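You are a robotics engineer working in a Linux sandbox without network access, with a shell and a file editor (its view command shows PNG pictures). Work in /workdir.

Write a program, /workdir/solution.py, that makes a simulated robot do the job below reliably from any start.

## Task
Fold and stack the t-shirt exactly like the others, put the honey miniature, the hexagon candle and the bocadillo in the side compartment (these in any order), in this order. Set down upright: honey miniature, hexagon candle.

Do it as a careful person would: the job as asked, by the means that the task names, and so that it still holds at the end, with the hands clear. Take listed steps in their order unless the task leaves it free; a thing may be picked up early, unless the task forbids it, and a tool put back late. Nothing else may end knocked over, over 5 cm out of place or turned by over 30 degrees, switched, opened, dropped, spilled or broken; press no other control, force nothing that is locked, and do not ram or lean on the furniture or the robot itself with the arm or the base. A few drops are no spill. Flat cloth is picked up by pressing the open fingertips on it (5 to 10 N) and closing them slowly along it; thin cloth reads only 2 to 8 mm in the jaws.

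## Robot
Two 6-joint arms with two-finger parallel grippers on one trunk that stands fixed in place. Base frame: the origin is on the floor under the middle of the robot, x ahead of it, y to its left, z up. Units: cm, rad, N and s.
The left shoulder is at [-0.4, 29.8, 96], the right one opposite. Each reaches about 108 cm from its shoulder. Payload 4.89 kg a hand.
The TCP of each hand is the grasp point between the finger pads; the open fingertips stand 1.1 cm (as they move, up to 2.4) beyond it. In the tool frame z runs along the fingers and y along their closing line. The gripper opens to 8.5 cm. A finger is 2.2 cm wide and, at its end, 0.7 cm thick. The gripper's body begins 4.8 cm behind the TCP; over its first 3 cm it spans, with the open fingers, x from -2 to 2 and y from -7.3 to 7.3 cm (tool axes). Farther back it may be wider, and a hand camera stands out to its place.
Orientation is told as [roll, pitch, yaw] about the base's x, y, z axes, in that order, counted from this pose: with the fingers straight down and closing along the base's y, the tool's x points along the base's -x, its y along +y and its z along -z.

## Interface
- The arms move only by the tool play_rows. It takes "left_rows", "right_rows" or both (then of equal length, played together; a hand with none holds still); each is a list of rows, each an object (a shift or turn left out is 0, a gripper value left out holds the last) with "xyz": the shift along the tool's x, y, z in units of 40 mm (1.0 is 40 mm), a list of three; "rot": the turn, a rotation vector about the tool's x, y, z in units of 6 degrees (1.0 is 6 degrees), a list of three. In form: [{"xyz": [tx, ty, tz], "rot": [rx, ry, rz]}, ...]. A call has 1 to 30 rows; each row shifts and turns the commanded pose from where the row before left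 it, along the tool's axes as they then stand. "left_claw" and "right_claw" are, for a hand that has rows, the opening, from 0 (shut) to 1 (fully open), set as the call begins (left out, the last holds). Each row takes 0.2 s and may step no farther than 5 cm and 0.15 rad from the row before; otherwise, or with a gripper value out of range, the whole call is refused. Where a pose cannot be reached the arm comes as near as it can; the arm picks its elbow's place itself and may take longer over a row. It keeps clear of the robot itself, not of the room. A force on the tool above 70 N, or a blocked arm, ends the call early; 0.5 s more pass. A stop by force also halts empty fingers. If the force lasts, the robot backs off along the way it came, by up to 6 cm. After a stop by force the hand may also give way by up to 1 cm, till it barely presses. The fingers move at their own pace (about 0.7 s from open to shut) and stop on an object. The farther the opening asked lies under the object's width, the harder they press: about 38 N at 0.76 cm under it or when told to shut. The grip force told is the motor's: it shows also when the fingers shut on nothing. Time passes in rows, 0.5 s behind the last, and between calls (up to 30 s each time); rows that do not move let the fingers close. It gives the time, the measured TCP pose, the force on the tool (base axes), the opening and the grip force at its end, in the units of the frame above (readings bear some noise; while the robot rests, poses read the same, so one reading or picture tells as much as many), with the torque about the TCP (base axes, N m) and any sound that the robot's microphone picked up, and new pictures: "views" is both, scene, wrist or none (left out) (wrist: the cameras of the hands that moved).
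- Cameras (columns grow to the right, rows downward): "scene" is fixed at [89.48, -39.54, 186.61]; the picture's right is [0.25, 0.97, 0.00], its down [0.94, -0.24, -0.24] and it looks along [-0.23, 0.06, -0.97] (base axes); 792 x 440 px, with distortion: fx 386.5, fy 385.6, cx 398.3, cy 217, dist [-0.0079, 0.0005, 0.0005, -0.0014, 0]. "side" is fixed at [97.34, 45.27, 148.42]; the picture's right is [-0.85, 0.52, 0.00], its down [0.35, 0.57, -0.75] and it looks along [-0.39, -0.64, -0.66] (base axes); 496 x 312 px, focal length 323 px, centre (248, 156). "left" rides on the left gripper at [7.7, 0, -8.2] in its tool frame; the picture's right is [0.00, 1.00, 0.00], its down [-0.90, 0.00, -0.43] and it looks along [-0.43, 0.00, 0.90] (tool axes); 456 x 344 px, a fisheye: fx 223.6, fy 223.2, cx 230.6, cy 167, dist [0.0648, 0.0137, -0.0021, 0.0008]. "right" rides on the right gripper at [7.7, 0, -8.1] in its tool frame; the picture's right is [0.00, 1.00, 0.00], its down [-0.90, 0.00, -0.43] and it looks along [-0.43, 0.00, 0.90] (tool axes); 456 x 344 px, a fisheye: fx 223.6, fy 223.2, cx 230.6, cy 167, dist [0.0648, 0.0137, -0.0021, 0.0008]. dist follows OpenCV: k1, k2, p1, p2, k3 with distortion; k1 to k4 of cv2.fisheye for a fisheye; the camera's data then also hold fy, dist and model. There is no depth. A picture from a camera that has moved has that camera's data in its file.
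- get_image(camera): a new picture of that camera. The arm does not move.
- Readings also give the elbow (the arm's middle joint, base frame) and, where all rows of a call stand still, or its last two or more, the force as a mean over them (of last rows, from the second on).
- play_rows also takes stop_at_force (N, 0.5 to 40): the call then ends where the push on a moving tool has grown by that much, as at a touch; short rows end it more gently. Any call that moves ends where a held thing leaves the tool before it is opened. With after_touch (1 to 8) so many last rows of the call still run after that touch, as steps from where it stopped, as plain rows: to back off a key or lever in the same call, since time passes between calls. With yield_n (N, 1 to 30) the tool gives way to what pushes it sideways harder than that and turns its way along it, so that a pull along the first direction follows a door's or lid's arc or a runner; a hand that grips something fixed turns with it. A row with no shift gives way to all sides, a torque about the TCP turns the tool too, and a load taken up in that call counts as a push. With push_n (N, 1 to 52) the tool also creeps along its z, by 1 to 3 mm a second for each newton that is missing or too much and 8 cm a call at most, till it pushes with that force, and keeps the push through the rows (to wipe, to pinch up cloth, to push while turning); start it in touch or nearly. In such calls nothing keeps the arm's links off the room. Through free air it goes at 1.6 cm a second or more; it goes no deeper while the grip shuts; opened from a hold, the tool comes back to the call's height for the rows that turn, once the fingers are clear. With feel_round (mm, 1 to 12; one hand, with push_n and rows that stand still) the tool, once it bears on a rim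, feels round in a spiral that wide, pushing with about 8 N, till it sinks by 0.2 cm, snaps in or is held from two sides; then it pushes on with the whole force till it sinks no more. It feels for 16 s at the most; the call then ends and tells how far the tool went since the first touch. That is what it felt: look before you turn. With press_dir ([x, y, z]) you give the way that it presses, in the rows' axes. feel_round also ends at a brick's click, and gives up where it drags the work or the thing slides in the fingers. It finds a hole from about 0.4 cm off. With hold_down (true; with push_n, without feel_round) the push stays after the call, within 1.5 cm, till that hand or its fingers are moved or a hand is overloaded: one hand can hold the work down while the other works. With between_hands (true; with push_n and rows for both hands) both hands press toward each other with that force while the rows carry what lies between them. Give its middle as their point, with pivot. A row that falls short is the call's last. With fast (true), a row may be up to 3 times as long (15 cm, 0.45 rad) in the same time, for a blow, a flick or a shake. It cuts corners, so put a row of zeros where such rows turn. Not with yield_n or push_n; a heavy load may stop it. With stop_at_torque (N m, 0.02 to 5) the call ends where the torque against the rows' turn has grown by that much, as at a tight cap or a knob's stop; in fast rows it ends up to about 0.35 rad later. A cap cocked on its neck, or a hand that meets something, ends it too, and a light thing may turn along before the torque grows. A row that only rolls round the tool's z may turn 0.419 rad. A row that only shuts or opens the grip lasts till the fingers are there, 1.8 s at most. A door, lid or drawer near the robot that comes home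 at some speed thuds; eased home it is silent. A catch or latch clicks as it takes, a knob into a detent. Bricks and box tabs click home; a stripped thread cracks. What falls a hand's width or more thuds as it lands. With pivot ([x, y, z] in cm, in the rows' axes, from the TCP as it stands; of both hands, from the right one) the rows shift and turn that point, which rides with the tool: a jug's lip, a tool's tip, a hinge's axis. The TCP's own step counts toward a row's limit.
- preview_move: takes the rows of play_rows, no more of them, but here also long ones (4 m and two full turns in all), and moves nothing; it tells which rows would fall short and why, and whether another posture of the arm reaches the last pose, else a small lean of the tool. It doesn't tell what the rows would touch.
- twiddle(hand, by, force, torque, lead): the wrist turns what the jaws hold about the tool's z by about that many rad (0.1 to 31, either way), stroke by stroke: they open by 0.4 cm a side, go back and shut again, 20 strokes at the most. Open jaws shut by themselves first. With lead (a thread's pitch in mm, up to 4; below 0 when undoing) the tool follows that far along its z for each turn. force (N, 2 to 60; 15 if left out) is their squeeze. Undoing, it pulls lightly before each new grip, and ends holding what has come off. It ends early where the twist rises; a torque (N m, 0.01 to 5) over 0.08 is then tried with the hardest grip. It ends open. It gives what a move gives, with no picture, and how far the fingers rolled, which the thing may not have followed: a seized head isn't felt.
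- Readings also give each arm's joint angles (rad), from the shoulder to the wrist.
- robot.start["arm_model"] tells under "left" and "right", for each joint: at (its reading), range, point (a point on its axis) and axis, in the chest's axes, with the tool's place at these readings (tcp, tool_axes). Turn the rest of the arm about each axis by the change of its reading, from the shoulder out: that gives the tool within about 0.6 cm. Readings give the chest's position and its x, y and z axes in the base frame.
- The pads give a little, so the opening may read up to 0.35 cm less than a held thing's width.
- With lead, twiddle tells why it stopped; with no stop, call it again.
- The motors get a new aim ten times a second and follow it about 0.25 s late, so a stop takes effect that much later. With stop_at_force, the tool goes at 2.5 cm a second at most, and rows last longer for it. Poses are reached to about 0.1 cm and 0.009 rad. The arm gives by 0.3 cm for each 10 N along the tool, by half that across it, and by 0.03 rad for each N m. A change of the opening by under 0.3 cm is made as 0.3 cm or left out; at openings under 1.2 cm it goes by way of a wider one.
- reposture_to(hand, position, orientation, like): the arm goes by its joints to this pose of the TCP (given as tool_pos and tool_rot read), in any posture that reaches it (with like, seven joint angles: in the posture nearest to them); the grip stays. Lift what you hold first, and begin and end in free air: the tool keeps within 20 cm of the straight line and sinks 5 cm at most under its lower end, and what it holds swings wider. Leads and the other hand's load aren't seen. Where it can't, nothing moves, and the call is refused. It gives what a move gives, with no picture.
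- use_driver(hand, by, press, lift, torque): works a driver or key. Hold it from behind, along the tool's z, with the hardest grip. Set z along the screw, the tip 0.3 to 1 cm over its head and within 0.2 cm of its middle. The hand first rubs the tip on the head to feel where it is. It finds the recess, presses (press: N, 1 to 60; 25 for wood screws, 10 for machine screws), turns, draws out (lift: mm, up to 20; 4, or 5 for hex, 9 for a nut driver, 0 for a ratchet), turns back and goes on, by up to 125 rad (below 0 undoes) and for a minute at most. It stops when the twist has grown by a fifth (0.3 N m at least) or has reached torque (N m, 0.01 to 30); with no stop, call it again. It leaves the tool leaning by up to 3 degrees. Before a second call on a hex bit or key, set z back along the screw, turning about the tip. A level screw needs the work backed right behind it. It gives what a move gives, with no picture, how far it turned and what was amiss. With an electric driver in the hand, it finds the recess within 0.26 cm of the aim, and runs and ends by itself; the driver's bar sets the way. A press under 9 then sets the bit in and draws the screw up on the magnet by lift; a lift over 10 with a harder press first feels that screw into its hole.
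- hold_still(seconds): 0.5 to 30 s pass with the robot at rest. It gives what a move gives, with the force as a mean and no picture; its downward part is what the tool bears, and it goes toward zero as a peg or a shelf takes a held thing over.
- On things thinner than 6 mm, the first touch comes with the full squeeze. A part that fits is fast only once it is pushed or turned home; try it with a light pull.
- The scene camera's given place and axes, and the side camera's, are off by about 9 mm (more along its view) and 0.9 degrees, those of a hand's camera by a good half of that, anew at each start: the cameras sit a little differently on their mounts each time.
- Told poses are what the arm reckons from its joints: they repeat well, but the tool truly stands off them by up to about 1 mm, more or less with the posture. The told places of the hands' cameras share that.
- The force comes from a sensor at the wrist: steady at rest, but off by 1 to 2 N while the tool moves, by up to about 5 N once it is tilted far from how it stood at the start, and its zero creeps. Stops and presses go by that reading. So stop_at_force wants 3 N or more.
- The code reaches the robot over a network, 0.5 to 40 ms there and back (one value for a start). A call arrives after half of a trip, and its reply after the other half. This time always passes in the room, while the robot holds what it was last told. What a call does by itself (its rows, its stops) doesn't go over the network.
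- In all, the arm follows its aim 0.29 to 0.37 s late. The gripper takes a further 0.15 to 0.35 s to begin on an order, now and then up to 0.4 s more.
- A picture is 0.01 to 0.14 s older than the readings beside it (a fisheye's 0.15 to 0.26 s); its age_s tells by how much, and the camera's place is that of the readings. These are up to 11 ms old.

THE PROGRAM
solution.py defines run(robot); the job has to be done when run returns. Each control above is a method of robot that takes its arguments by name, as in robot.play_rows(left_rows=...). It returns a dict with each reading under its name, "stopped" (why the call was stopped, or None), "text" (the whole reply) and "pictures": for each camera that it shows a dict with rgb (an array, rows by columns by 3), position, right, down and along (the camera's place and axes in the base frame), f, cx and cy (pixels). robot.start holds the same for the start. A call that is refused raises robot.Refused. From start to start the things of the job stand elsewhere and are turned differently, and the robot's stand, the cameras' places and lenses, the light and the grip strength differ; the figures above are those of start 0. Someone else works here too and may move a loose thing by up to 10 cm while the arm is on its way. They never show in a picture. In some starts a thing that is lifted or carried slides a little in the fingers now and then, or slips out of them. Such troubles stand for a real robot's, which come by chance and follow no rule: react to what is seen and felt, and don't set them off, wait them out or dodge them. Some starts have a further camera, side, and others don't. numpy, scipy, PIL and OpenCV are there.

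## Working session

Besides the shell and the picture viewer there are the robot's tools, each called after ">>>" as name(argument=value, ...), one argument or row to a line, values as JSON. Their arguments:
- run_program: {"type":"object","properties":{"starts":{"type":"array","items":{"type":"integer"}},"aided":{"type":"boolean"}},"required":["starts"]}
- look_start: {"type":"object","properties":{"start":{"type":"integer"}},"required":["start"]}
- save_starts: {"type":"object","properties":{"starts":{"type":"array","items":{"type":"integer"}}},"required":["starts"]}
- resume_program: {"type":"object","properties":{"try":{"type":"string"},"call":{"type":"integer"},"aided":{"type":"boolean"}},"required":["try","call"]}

Start 0 reads:
clock: 0.0
left_tool_pos: [56.07, 0.63, 103.73]
left_tool_rot: [0.0, 0.0, 0.0]
left_force: [0.0, 0.0, 0.0]
left_torque: [0.0, 0.0, 0.0]
left_width: 8.53
left_grip_force: 0.2
left_joint angles: [0.483, 0.363, 0.0, 1.407, 1.77, 1.571, 0.483]
left_elbow: [19.09, 34.39, 135.68]
right_tool_pos: [43.46, -62.05, 101.76]
right_tool_rot: [0.004, -0.002, 0.002]
right_force: [0.0, 0.0, 0.0]
right_torque: [0.0, 0.0, 0.0]
right_width: 8.53
right_grip_force: 0.1
right_joint angles: [-0.815, -0.166, 0.0, 2.047, 1.88, 1.567, -0.817]
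right_elbow: [1.69, -36.39, 137.89]
chest position: [-0.01, -0.0, 95.99]
chest axes: [[1.0, 0.0, 0.0], [0.0, 1.0, 0.0], [0.0, 0.0, 1.0]]
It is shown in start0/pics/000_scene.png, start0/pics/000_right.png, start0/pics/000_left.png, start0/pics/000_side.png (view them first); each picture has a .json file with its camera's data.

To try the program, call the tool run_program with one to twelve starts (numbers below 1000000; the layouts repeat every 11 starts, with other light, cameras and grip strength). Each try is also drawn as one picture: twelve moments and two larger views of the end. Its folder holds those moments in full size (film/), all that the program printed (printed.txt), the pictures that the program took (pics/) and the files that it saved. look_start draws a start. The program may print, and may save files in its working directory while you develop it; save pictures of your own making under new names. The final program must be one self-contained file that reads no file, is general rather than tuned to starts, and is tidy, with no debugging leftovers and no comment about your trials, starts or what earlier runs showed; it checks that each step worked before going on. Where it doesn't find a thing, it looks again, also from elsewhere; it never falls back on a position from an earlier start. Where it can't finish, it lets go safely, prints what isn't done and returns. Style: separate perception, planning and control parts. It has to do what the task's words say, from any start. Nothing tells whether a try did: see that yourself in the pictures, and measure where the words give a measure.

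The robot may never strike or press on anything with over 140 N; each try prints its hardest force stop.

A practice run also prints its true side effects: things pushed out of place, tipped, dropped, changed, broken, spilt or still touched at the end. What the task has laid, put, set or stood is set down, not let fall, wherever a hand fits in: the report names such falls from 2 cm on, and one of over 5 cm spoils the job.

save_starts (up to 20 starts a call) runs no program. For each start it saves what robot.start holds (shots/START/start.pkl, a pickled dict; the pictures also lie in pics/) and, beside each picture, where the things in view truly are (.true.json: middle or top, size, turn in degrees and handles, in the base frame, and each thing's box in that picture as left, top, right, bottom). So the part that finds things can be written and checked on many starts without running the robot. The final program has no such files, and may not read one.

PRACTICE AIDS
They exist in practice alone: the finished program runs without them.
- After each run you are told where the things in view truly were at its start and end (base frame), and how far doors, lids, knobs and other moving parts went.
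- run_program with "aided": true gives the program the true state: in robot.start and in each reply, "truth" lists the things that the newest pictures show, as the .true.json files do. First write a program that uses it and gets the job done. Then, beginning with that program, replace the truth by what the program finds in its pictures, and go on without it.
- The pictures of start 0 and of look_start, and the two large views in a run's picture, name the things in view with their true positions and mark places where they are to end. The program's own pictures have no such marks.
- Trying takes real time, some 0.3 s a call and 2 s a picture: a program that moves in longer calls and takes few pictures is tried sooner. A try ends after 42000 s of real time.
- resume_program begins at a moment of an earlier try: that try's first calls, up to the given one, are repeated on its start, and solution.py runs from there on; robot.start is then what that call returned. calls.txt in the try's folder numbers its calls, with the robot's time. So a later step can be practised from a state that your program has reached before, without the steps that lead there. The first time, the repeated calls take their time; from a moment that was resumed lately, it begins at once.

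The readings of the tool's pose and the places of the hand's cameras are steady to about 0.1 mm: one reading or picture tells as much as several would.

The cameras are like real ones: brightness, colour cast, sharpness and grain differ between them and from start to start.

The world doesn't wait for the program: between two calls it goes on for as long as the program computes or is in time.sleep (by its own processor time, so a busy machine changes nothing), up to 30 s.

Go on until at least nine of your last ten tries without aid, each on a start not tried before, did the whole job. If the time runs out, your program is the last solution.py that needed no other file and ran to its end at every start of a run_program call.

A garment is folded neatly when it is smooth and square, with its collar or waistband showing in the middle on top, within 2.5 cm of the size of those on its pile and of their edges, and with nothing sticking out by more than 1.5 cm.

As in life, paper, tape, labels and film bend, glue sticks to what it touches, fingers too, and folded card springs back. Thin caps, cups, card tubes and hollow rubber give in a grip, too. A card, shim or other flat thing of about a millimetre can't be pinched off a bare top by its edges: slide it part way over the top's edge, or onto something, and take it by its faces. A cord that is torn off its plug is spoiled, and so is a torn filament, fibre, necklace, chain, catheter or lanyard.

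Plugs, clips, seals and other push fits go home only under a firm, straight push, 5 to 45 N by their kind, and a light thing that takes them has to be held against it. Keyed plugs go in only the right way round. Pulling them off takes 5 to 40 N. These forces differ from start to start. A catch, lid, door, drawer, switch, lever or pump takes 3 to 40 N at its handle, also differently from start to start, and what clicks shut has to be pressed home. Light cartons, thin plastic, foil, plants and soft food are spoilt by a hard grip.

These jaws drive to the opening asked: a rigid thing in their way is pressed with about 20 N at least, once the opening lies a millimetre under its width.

```bash
cd /workdir; ls -laR . | head -50; cat start0/pics/*.json; nproc; free -g; python3 -c "import numpy, scipy, cv2, PIL; print(numpy.__version__, scipy.__version__, cv2.__version__, PIL.__version__)"; pip list 2>/dev/null
```

```text
.:
total 16
drwxr-xr-x  4 agent agent 4096 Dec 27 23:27 .
drwxr-xr-x 22 root  root  4096 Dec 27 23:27 ..
drwxr-xr-x  2 agent agent 4096 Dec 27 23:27 pics
drwxr-xr-x  3 agent agent 4096 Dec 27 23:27 start0

./pics:
total 8
drwxr-xr-x 2 agent agent 4096 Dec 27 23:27 .
drwxr-xr-x 4 agent agent 4096 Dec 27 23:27 ..

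./start0:
total 12
drwxr-xr-x 3 agent agent 4096 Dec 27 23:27 .
drwxr-xr-x 4 agent agent 4096 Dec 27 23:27 ..
drwxr-xr-x 2 agent agent 4096 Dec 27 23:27 pics

./start0/pics:
total 1404
drwxr-xr-x 2 agent agent   4096 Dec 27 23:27 .
drwxr-xr-x 3 agent agent   4096 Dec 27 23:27 ..
-rw-r--r-- 1 agent agent    270 Jan  1  1970 000_left.json
-rw-r--r-- 1 agent agent 282372 Jan  1  1970 000_left.png
-rw-r--r-- 1 agent agent    267 Jan  1  1970 000_right.json
-rw-r--r-- 1 agent agent 265391 Jan  1  1970 000_right.png
-rw-r--r-- 1 agent agent    275 Jan  1  1970 000_scene.json
-rw-r--r-- 1 agent agent 586399 Jan  1  1970 000_scene.png
-rw-r--r-- 1 agent agent    196 Jan  1  1970 000_side.json
-rw-r--r-- 1 agent agent 273718 Jan  1  1970 000_side.png
{"position": [48.37, 0.57, 111.88], "right": [0.0003, 1.0, -0.0004], "down": [0.9025, -0.0001, 0.4306], "along": [0.4306, -0.0005, -0.9025], "f": 223.6, "cx": 230.6, "cy": 167.0, "fy": 223.2, "dist": [0.0648, 0.0137, -0.0021, 0.0008], "model": "fisheye", "age_s": 0.243}{"position": [35.76, -62.09, 109.85], "right": [-0.0023, 1.0, 0.0024], "down": [0.9016, 0.001, 0.4326], "along": [0.4326, 0.0031, -0.9016], "f": 223.6, "cx": 230.6, "cy": 167.0, "fy": 223.2, "dist": [0.0648, 0.0137, -0.0021, 0.0008], "model": "fisheye", "age_s": 0.2}{"position": [89.48, -39.54, 186.61], "right": [0.2486, 0.9686, 0.0], "down": [0.9403, -0.2414, -0.2397], "along": [-0.2322, 0.0596, -0.9708], "f": 386.5, "cx": 398.3, "cy": 217.0, "fy": 385.6, "dist": [-0.0079, 0.0005, 0.0005, -0.0014, 0], "model": "radial", "age_s": 0.052}{"position": [97.34, 45.27, 148.42], "right": [-0.8521, 0.5234, 0.0], "down": [0.3477, 0.5661, -0.7474], "along": [-0.3912, -0.6368, -0.6644], "f": 322.9, "cx": 248.0, "cy": 156.0, "age_s": 0.035}2
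               total        used        free      shared  buff/cache   available
Mem:               3           0           3           0           0           3
Swap:              0           0           0
2.3.5 1.16.1 4.12.0 12.3.0
```

View /workdir/start0/pics/000_scene.png

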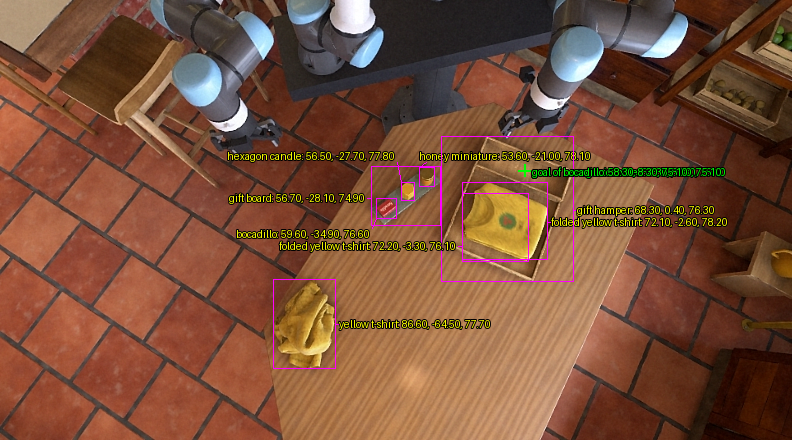

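View /workdir/start0/pics/000_right.png

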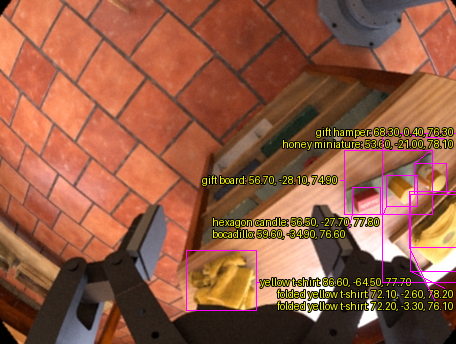

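View /workdir/start0/pics/000_left.png

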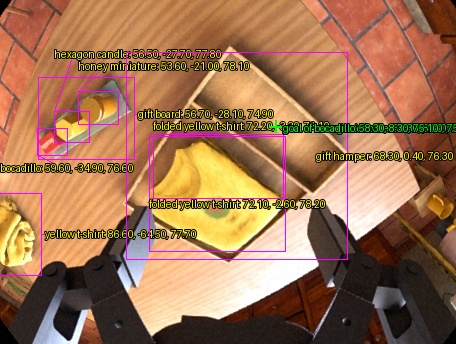

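View /workdir/start0/pics/000_side.png

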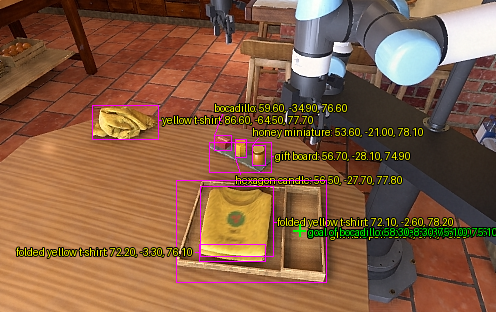

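>>> save_starts(
  starts=[0,1,2,3,4,5,6,7,8,9,10,11,12,13,14,15,16,17,18,19],
)

```text
shots/0: start.pkl, pics/000_scene.true.json, pics/000_right.true.json, pics/000_left.true.json, pics/000_side.true.json
shots/1: start.pkl, pics/000_scene.true.json, pics/000_right.true.json, pics/000_left.true.json, pics/000_side.true.json
shots/2: start.pkl, pics/000_scene.true.json, pics/000_right.true.json, pics/000_left.true.json, pics/000_side.true.json
shots/3: start.pkl, pics/000_scene.true.json, pics/000_right.true.json, pics/000_left.true.json, pics/000_side.true.json
shots/4: start.pkl, pics/000_scene.true.json, pics/000_right.true.json, pics/000_left.true.json, pics/000_side.true.json
shots/5: start.pkl, pics/000_scene.true.json, pics/000_right.true.json, pics/000_left.true.json, pics/000_side.true.json
shots/6: start.pkl, pics/000_scene.true.json, pics/000_right.true.json, pics/000_left.true.json, pics/000_side.true.json
shots/7: start.pkl, pics/000_scene.true.json, pics/000_right.true.json, pics/000_left.true.json, pics/000_side.true.json
shots/8: start.pkl, pics/000_scene.true.json, pics/000_right.true.json, pics/000_left.true.json, pics/000_side.true.json
shots/9: start.pkl, pics/000_scene.true.json, pics/000_right.true.json, pics/000_left.true.json, pics/000_side.true.json
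shots/10: start.pkl, pics/000_scene.true.json, pics/000_right.true.json, pics/000_left.true.json, pics/000_side.true.json
shots/11: start.pkl, pics/000_scene.true.json, pics/000_right.true.json, pics/000_left.true.json, pics/000_side.true.json
shots/12: start.pkl, pics/000_scene.true.json, pics/000_right.true.json, pics/000_left.true.json, pics/000_side.true.json
shots/13: start.pkl, pics/000_scene.true.json, pics/000_right.true.json, pics/000_left.true.json, pics/000_side.true.json
shots/14: start.pkl, pics/000_scene.true.json, pics/000_right.true.json, pics/000_left.true.json, pics/000_side.true.json
shots/15: start.pkl, pics/000_scene.true.json, pics/000_right.true.json, pics/000_left.true.json, pics/000_side.true.json
shots/16: start.pkl, pics/000_scene.true.json, pics/000_right.true.json, pics/000_left.true.json, pics/000_side.true.json
shots/17: start.pkl, pics/000_scene.true.json, pics/000_right.true.json, pics/000_left.true.json, pics/000_side.true.json
shots/18: start.pkl, pics/000_scene.true.json, pics/000_right.true.json, pics/000_left.true.json, pics/000_side.true.json
shots/19: start.pkl, pics/000_scene.true.json, pics/000_right.true.json, pics/000_left.true.json, pics/000_side.true.json
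```

>>> look_start(
  start=1,
)

```text
clock: 0.0
left_tool_pos: [56.01, -2.6, 106.1]
left_tool_rot: [-0.002, 0.0, 0.0]
left_force: [0.0, 0.0, 0.0]
left_torque: [0.0, 0.0, 0.0]
left_width: 8.51
left_grip_force: 0.0
left_joint angles: [0.527, 0.403, 0.0, 1.29, 1.695, 1.569, 0.525]
left_elbow: [20.1, 33.01, 135.11]
right_tool_pos: [44.02, -56.13, 107.53]
right_tool_rot: [0.0, 0.0, 0.0]
right_force: [0.0, 0.0, 0.0]
right_torque: [0.0, 0.0, 0.0]
right_width: 8.51
right_grip_force: 0.0
right_joint angles: [-0.693, -0.25, 0.0, 1.96, 1.71, 1.571, -0.693]
right_elbow: [-1.58, -34.73, 137.19]
chest position: [-0.01, 0.02, 95.99]
chest axes: [[1.0, 0.0, 0.0], [0.0, 1.0, 0.0], [0.0, 0.0, 1.0]]
pictures: runs/002_start1/pics/000_scene.png, runs/002_start1/pics/000_right.png, runs/002_start1/pics/000_left.png, runs/002_start1/pics/000_side.png
```

```bash
cd /workdir; ls -R shots/0 runs; cat shots/0/pics/*.true.json; python3 -c "
import pickle
d=pickle.load(open('shots/0/start.pkl','rb'))
for k,v in d.items():
    if k=='pictures':
        for c,p in v.items(): print(c,{a:(b if a!='rgb' else b.shape) for a,b in p.items()})
    else: print(k,v)
"
```

```text
runs:
002_start1

runs/002_start1:
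pics

runs/002_start1/pics:
000_left.json
000_left.png
000_right.json
000_right.png
000_scene.json
000_scene.png
000_side.json
000_side.png

shots/0:
pics
start.pkl

shots/0/pics:
000_left.json
000_left.png
000_left.true.json
000_right.json
000_right.png
000_right.true.json
000_scene.json
000_scene.png
000_scene.true.json
000_side.json
000_side.png
000_side.true.json
{"time_s": 0.0, "things": [{"name": "yellow t-shirt", "centre": [86.6, -64.5, 77.7], "corners": [[74.5, -60.7, 74.8], [83.5, -73.9, 74.6], [97.8, -66.6, 75.7], [89.7, -57.5, 81.0]], "top_z": 85.0, "own_corners": [[89.2, -62.2, 74.7], [85.8, -63.0, 74.6], [76.7, -61.2, 74.6], [94.3, -71.0, 75.0]], "lies_open": 0.2, "neck": [84.5, -68.8, 74.7], "box": [-15, 193, 41, 275]}, {"name": "honey miniature", "centre": [53.6, -21.0, 78.1], "size": [4.2, 4.2, 5.7], "yaw": -67.0, "tilt": 0, "foot_top_z": [75.3, 81.0], "box": [78, 91, 118, 124]}, {"name": "side compartment", "top": [58.3, 8.3, 75.1], "size": [9.0, 26.4], "yaw": 142.0}, {"name": "hexagon candle", "centre": [56.5, -27.7, 77.8], "size": [4.2, 3.6, 5.0], "yaw": -67.0, "tilt": 0, "foot_top_z": [75.3, 80.3], "box": [54, 111, 89, 142]}, {"name": "bocadillo", "centre": [59.6, -34.9, 76.6], "size": [5.0, 3.4, 2.6], "yaw": -67.0, "tilt": 0, "foot_top_z": [75.3, 77.9], "box": [37, 128, 67, 155]}, {"name": "folded yellow t-shirt", "centre": [72.1, -2.6, 78.2], "size": [18.9, 22.9, 2.1], "yaw": 142.0, "tilt": 0, "foot_top_z": [77.2, 79.3], "box": [149, 136, 285, 251]}, {"name": "gift hamper", "centre": [68.3, 0.4, 76.3], "size": [36.0, 28.0, 3.6], "yaw": 142.0, "tilt": 0, "foot_top_z": [74.5, 78.1], "box": [126, 52, 347, 259]}, {"name": "folded yellow t-shirt", "centre": [72.2, -3.3, 76.1], "size": [18.9, 22.9, 2.1], "yaw": 141.0, "tilt": 0, "foot_top_z": [74.9, 77.3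], "box": [153, 134, 283, 198]}, {"name": "gift board", "centre": [56.7, -28.1, 74.9], "size": [22.0, 6.5, 0.8], "yaw": -67.0, "tilt": 0, "foot_top_z": [74.5, 75.3], "box": [38, 77, 134, 159]}]}{"time_s": 0.0, "things": [{"name": "yellow t-shirt", "centre": [86.6, -64.5, 77.7], "corners": [[74.5, -60.7, 74.8], [83.5, -73.9, 74.6], [97.8, -66.6, 75.7], [89.7, -57.5, 81.0]], "top_z": 85.0, "own_corners": [[89.2, -62.2, 74.7], [85.8, -63.0, 74.6], [76.7, -61.2, 74.6], [94.3, -71.0, 75.0]], "lies_open": 0.2, "neck": [84.5, -68.8, 74.7], "box": [186, 250, 256, 310]}, {"name": "honey miniature", "centre": [53.6, -21.0, 78.1], "size": [4.2, 4.2, 5.7], "yaw": -67.0, "tilt": 0, "foot_top_z": [75.3, 81.0], "box": [414, 163, 446, 194]}, {"name": "side compartment", "top": [58.3, 8.3, 75.1], "size": [9.0, 26.4], "yaw": 142.0}, {"name": "hexagon candle", "centre": [56.5, -27.7, 77.8], "size": [4.2, 3.6, 5.0], "yaw": -67.0, "tilt": 0, "foot_top_z": [75.3, 80.3], "box": [386, 175, 417, 206]}, {"name": "bocadillo", "centre": [59.6, -34.9, 76.6], "size": [5.0, 3.4, 2.6], "yaw": -67.0, "tilt": 0, "foot_top_z": [75.3, 77.9], "box": [352, 187, 380, 214]}, {"name": "folded yellow t-shirt", "centre": [72.1, -2.6, 78.2], "size": [18.9, 22.9, 2.1], "yaw": 142.0, "tilt": 0, "foot_top_z": [77.2, 79.3], "box": [410, 194, 478, 271]}, {"name": "gift hamper", "centre": [68.3, 0.4, 76.3], "size": [36.0, 28.0, 3.6], "yaw": 142.0, "tilt": 0, "foot_top_z": [74.5, 78.1], "box": [382, 133, 506, 282]}, {"name": "folded yellow t-shirt", "centre": [72.2, -3.3, 76.1], "size": [18.9, 22.9, 2.1], "yaw": 141.0, "tilt": 0, "foot_top_z": [74.9, 77.3], "box": [409, 191, 460, 247]}, {"name": "gift board", "centre": [56.7, -28.1, 74.9], "size": [22.0, 6.5, 0.8], "yaw": -67.0, "tilt": 0, "foot_top_z": [74.5, 75.3], "box":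 [344, 150, 432, 214]}]}{"time_s": 0.0, "things": [{"name": "yellow t-shirt", "centre": [86.6, -64.5, 77.7], "corners": [[74.5, -60.7, 74.8], [83.5, -73.9, 74.6], [97.8, -66.6, 75.7], [89.7, -57.5, 81.0]], "top_z": 85.0, "own_corners": [[89.2, -62.2, 74.7], [85.8, -63.0, 74.6], [76.7, -61.2, 74.6], [94.3, -71.0, 75.0]], "lies_open": 0.2, "neck": [84.5, -68.8, 74.7], "box": [273, 279, 335, 368]}, {"name": "honey miniature", "centre": [53.6, -21.0, 78.1], "size": [4.2, 4.2, 5.7], "yaw": -67.0, "tilt": 0, "foot_top_z": [75.3, 81.0], "box": [419, 167, 434, 186]}, {"name": "side compartment", "top": [58.3, 8.3, 75.1], "size": [9.0, 26.4], "yaw": 142.0}, {"name": "hexagon candle", "centre": [56.5, -27.7, 77.8], "size": [4.2, 3.6, 5.0], "yaw": -67.0, "tilt": 0, "foot_top_z": [75.3, 80.3], "box": [401, 182, 414, 200]}, {"name": "bocadillo", "centre": [59.6, -34.9, 76.6], "size": [5.0, 3.4, 2.6], "yaw": -67.0, "tilt": 0, "foot_top_z": [75.3, 77.9], "box": [376, 198, 396, 218]}, {"name": "folded yellow t-shirt", "centre": [72.1, -2.6, 78.2], "size": [18.9, 22.9, 2.1], "yaw": 142.0, "tilt": 0, "foot_top_z": [77.2, 79.3], "box": [462, 182, 547, 259]}, {"name": "gift hamper", "centre": [68.3, 0.4, 76.3], "size": [36.0, 28.0, 3.6], "yaw": 142.0, "tilt": 0, "foot_top_z": [74.5, 78.1], "box": [441, 136, 573, 281]}, {"name": "folded yellow t-shirt", "centre": [72.2, -3.3, 76.1], "size": [18.9, 22.9, 2.1], "yaw": 141.0, "tilt": 0, "foot_top_z": [74.9, 77.3], "box": [462, 193, 528, 261]}, {"name": "gift board", "centre": [56.7, -28.1, 74.9], "size": [22.0, 6.5, 0.8], "yaw": -67.0, "tilt": 0, "foot_top_z": [74.5, 75.3], "box": [371, 166, 440, 225]}]}{"time_s": 0.0, "things": [{"name": "yellow t-shirt", "centre": [86.6, -64.5, 77.7], "corners": [[74.5, -60.7, 74.8], [83.5, -73.9, 74.6], [97.8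, -66.6, 75.7], [89.7, -57.5, 81.0]], "top_z": 85.0, "own_corners": [[89.2, -62.2, 74.7], [85.8, -63.0, 74.6], [76.7, -61.2, 74.6], [94.3, -71.0, 75.0]], "lies_open": 0.2, "neck": [84.5, -68.8, 74.7], "box": [92, 105, 158, 139]}, {"name": "honey miniature", "centre": [53.6, -21.0, 78.1], "size": [4.2, 4.2, 5.7], "yaw": -67.0, "tilt": 0, "foot_top_z": [75.3, 81.0], "box": [252, 145, 265, 165]}, {"name": "side compartment", "top": [58.3, 8.3, 75.1], "size": [9.0, 26.4], "yaw": 142.0}, {"name": "hexagon candle", "centre": [56.5, -27.7, 77.8], "size": [4.2, 3.6, 5.0], "yaw": -67.0, "tilt": 0, "foot_top_z": [75.3, 80.3], "box": [235, 139, 246, 157]}, {"name": "bocadillo", "centre": [59.6, -34.9, 76.6], "size": [5.0, 3.4, 2.6], "yaw": -67.0, "tilt": 0, "foot_top_z": [75.3, 77.9], "box": [214, 135, 231, 150]}, {"name": "folded yellow t-shirt", "centre": [72.1, -2.6, 78.2], "size": [18.9, 22.9, 2.1], "yaw": 142.0, "tilt": 0, "foot_top_z": [77.2, 79.3], "box": [200, 186, 273, 256]}, {"name": "gift hamper", "centre": [68.3, 0.4, 76.3], "size": [36.0, 28.0, 3.6], "yaw": 142.0, "tilt": 0, "foot_top_z": [74.5, 78.1], "box": [176, 180, 326, 282]}, {"name": "folded yellow t-shirt", "centre": [72.2, -3.3, 76.1], "size": [18.9, 22.9, 2.1], "yaw": 141.0, "tilt": 0, "foot_top_z": [74.9, 77.3], "box": [199, 244, 265, 261]}, {"name": "gift board", "centre": [56.7, -28.1, 74.9], "size": [22.0, 6.5, 0.8], "yaw": -67.0, "tilt": 0, "foot_top_z": [74.5, 75.3], "box": [209, 142, 271, 172]}]}stopped None
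text clock: 0.0
left_tool_pos: [56.07, 0.63, 103.73]
left_tool_rot: [0.0, 0.0, 0.0]
left_force: [0.0, 0.0, 0.0]
left_torque: [0.0, 0.0, 0.0]
left_width: 8.53
left_grip_force: 0.2
left_joint angles: [0.483, 0.363, 0.0, 1.407, 1.77, 1.571, 0.483]
left_elbow: [19.09, 34.39, 135.68]
right_tool_pos: [43.46, -62.05, 101.76]
right_tool_rot: [0.004, -0.002, 0.002]
right_force: [0.0, 0.0, 0.0]
right_torque: [0.0, 0.0, 0.0]
right_width: 8.53
right_grip_force: 0.1
right_joint angles: [-0.815, -0.166, 0.0, 2.047, 1.88, 1.567, -0.817]
right_elbow: [1.69, -36.39, 137.89]
chest position: [-0.01, -0.0, 95.99]
chest axes: [[1.0, 0.0, 0.0], [0.0, 1.0, 0.0], [0.0, 0.0, 1.0]]
clock 0.0
left_tool_pos [56.07, 0.63, 103.73]
left_tool_rot [0.0, 0.0, 0.0]
left_force [0.0, 0.0, 0.0]
left_torque [0.0, 0.0, 0.0]
left_width 8.53
left_grip_force 0.2
left_joint angles [0.483, 0.363, 0.0, 1.407, 1.77, 1.571, 0.483]
left_elbow [19.09, 34.39, 135.68]
right_tool_pos [43.46, -62.05, 101.76]
right_tool_rot [0.004, -0.002, 0.002]
right_force [0.0, 0.0, 0.0]
right_torque [0.0, 0.0, 0.0]
right_width 8.53
right_grip_force 0.1
right_joint angles [-0.815, -0.166, 0.0, 2.047, 1.88, 1.567, -0.817]
right_elbow [1.69, -36.39, 137.89]
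chest position [-0.01, -0.0, 95.99]
chest axes [[1.0, 0.0, 0.0], [0.0, 1.0, 0.0], [0.0, 0.0, 1.0]]
scene {'position': array([ 89.48, -39.54, 186.61]), 'right': array([0.2486, 0.9686, 0.    ]), 'down': array([ 0.9403, -0.2414, -0.2397]), 'along': array([-0.2322,  0.0596, -0.9708]), 'f': 386.5, 'cx': 398.3, 'cy': 217.0, 'fy': 385.6, 'dist': array([-0.0079,  0.0005,  0.0005, -0.0014,  0.    ]), 'model': 'radial', 'age_s': 0.052, 'rgb': (440, 792, 3)}
right {'position': array([ 35.76, -62.09, 109.85]), 'right': array([-0.0023,  1.    ,  0.0024]), 'down': array([0.9016, 0.001 , 0.4326]), 'along': array([ 0.4326,  0.0031, -0.9016]), 'f': 223.6, 'cx': 230.6, 'cy': 167.0, 'fy': 223.2, 'dist': array([ 0.0648,  0.0137, -0.0021,  0.0008]), 'model': 'fisheye', 'age_s': 0.2, 'rgb': (344, 456, 3)}
left {'position': array([ 48.37,   0.57, 111.88]), 'right': array([ 3.e-04,  1.e+00, -4.e-04]), 'down': array([ 9.025e-01, -1.000e-04,  4.306e-01]), 'along': array([ 4.306e-01, -5.000e-04, -9.025e-01]), 'f': 223.6, 'cx': 230.6, 'cy': 167.0, 'fy': 223.2, 'dist': array([ 0.0648,  0.0137, -0.0021,  0.0008]), 'model': 'fisheye', 'age_s': 0.243, 'rgb': (344, 456, 3)}
side {'position': array([ 97.34,  45.27, 148.42]), 'right': array([-0.8521,  0.5234,  0.    ]), 'down': array([ 0.3477,  0.5661, -0.7474]), 'along': array([-0.3912, -0.6368, -0.6644]), 'f': 322.9, 'cx': 248.0, 'cy': 156.0, 'age_s': 0.035, 'rgb': (312, 496, 3)}
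arm_model {'left': {'at': [0.48293, 0.36355, 0.0, 1.40708, 1.77046, 1.5708, 0.48276], 'range': [[-2.96706, 2.96706], [-1.65806, 1.95477], [0.0, 0.0], [0.03491, 2.86234], [-1.15192, 4.76475], [-2.96706, 2.96706], [-3.05433, 3.05433]], 'point': [[6.0, 42.0, 0.0], [-0.41, 29.78, 0.0], [-0.41, 29.78, 0.0], [19.06, 34.36, 39.72], [53.09, 16.52, 31.94], [47.19, 5.27, 31.94], [56.05, 0.63, 21.94]], 'axis': [[0.0, 0.0, -1.0], [0.4644, 0.8856, 0.0], [0.0, 0.0, 0.0], [0.4644, 0.8856, 0.0], [-0.4644, -0.8856, 0.0], [0.8856, -0.4644, -0.0001], [0.0001, -0.0001, 1.0]], 'slides': [False, False, False, False, False, False, False], 'tcp': [56.05, 0.63, 7.73], 'tool_axes': [[-1.0, 0.0002, 0.0001], [0.0002, 1.0, 0.0001], [-0.0001, 0.0001, -1.0]]}, 'right': {'at': [-0.81472, -0.16598, 0.0, 2.04675, 1.87972, 1.56731, -0.81699], 'range': [[-2.96706, 2.96706], [-1.65806, 1.95477], [0.0, 0.0], [0.03491, 2.86234], [-1.15192, 4.76475], [-2.96706, 2.96706], [-3.05433, 3.05433]], 'point': [[6.0, -42.0, 0.0], [16.04, -32.53, 0.0], [16.04, -32.53, 0.0], [1.69, -36.41, 41.92], [27.3, -63.57, 29.96], [36.54, -54.86, 29.96], [43.42, -62.1, 19.95]], 'axis': [[0.0, 0.0, 1.0], [0.7276, 0.686, 0.0], [0.0, 0.0, 0.0], [0.7276, 0.686, 0.0], [-0.7276, -0.686, 0.0], [-0.686, 0.7276, 0.0009], [0.0019, 0.0031, -1.0]], 'slides': [False, False, False, False, False, False, False], 'tcp': [43.45, -62.06, 5.75], 'tool_axes': [[-1.0, -0.0023, -0.0019], [-0.0023, 1.0, 0.0031], [0.0019, 0.0031, -1.0]]}}
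```

```bash
cd /workdir; mkdir -p v; python3 -c "
import pickle, numpy as np, cv2
ims=[]
for s in range(12):
    d=pickle.load(open(f'shots/{s}/start.pkl','rb'))
    im=d['pictures']['scene']['rgb'].copy()
    print(s,list(d['pictures']),im.shape,d['pictures']['scene']['position'],d['pictures']['scene']['f'])
    cv2.putText(im,str(s),(10,30),0,1,(255,255,255),2)
    ims.append(cv2.resize(im,(792,440)))
for k in range(2):
    m=np.vstack([np.hstack(ims[6*k+2*i:6*k+2*i+2]) for i in range(3)])
    cv2.imwrite(f'v/m{k}.png',m[...,::-1])
"
```

```text
0 ['scene', 'right', 'left', 'side'] (440, 792, 3) [ 89.48 -39.54 186.61] 386.5
1 ['scene', 'right', 'left', 'side'] (440, 792, 3) [ 69.53 -29.38 190.89] 426.3
2 ['scene', 'right', 'left', 'side'] (440, 792, 3) [ 98.13  39.78 198.56] 385.6
3 ['scene', 'right', 'left', 'side'] (440, 792, 3) [ 26.1  -31.71 190.44] 549.4
4 ['scene', 'right', 'left', 'side'] (440, 792, 3) [ 21.93 -33.61 190.39] 458.5
5 ['scene', 'right', 'left', 'side'] (440, 792, 3) [ 73.32 -28.25 189.47] 544.6
6 ['scene', 'right', 'left', 'side'] (440, 792, 3) [ 38.18 -31.27 189.81] 514.2
7 ['scene', 'right', 'left', 'side'] (440, 792, 3) [ 88.14 -10.8  188.02] 572.6
8 ['scene', 'right', 'left', 'side'] (440, 792, 3) [ 48.95 -40.38 194.12] 496.4
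9 ['scene', 'right', 'left', 'side'] (440, 792, 3) [ 46.22 -23.79 189.47] 360.1
10 ['scene', 'right', 'left', 'side'] (440, 792, 3) [ 84.11 -25.98 188.16] 561.0
11 ['scene', 'right', 'left', 'side'] (440, 792, 3) [ 67.71 -19.06 191.39] 330.5
```

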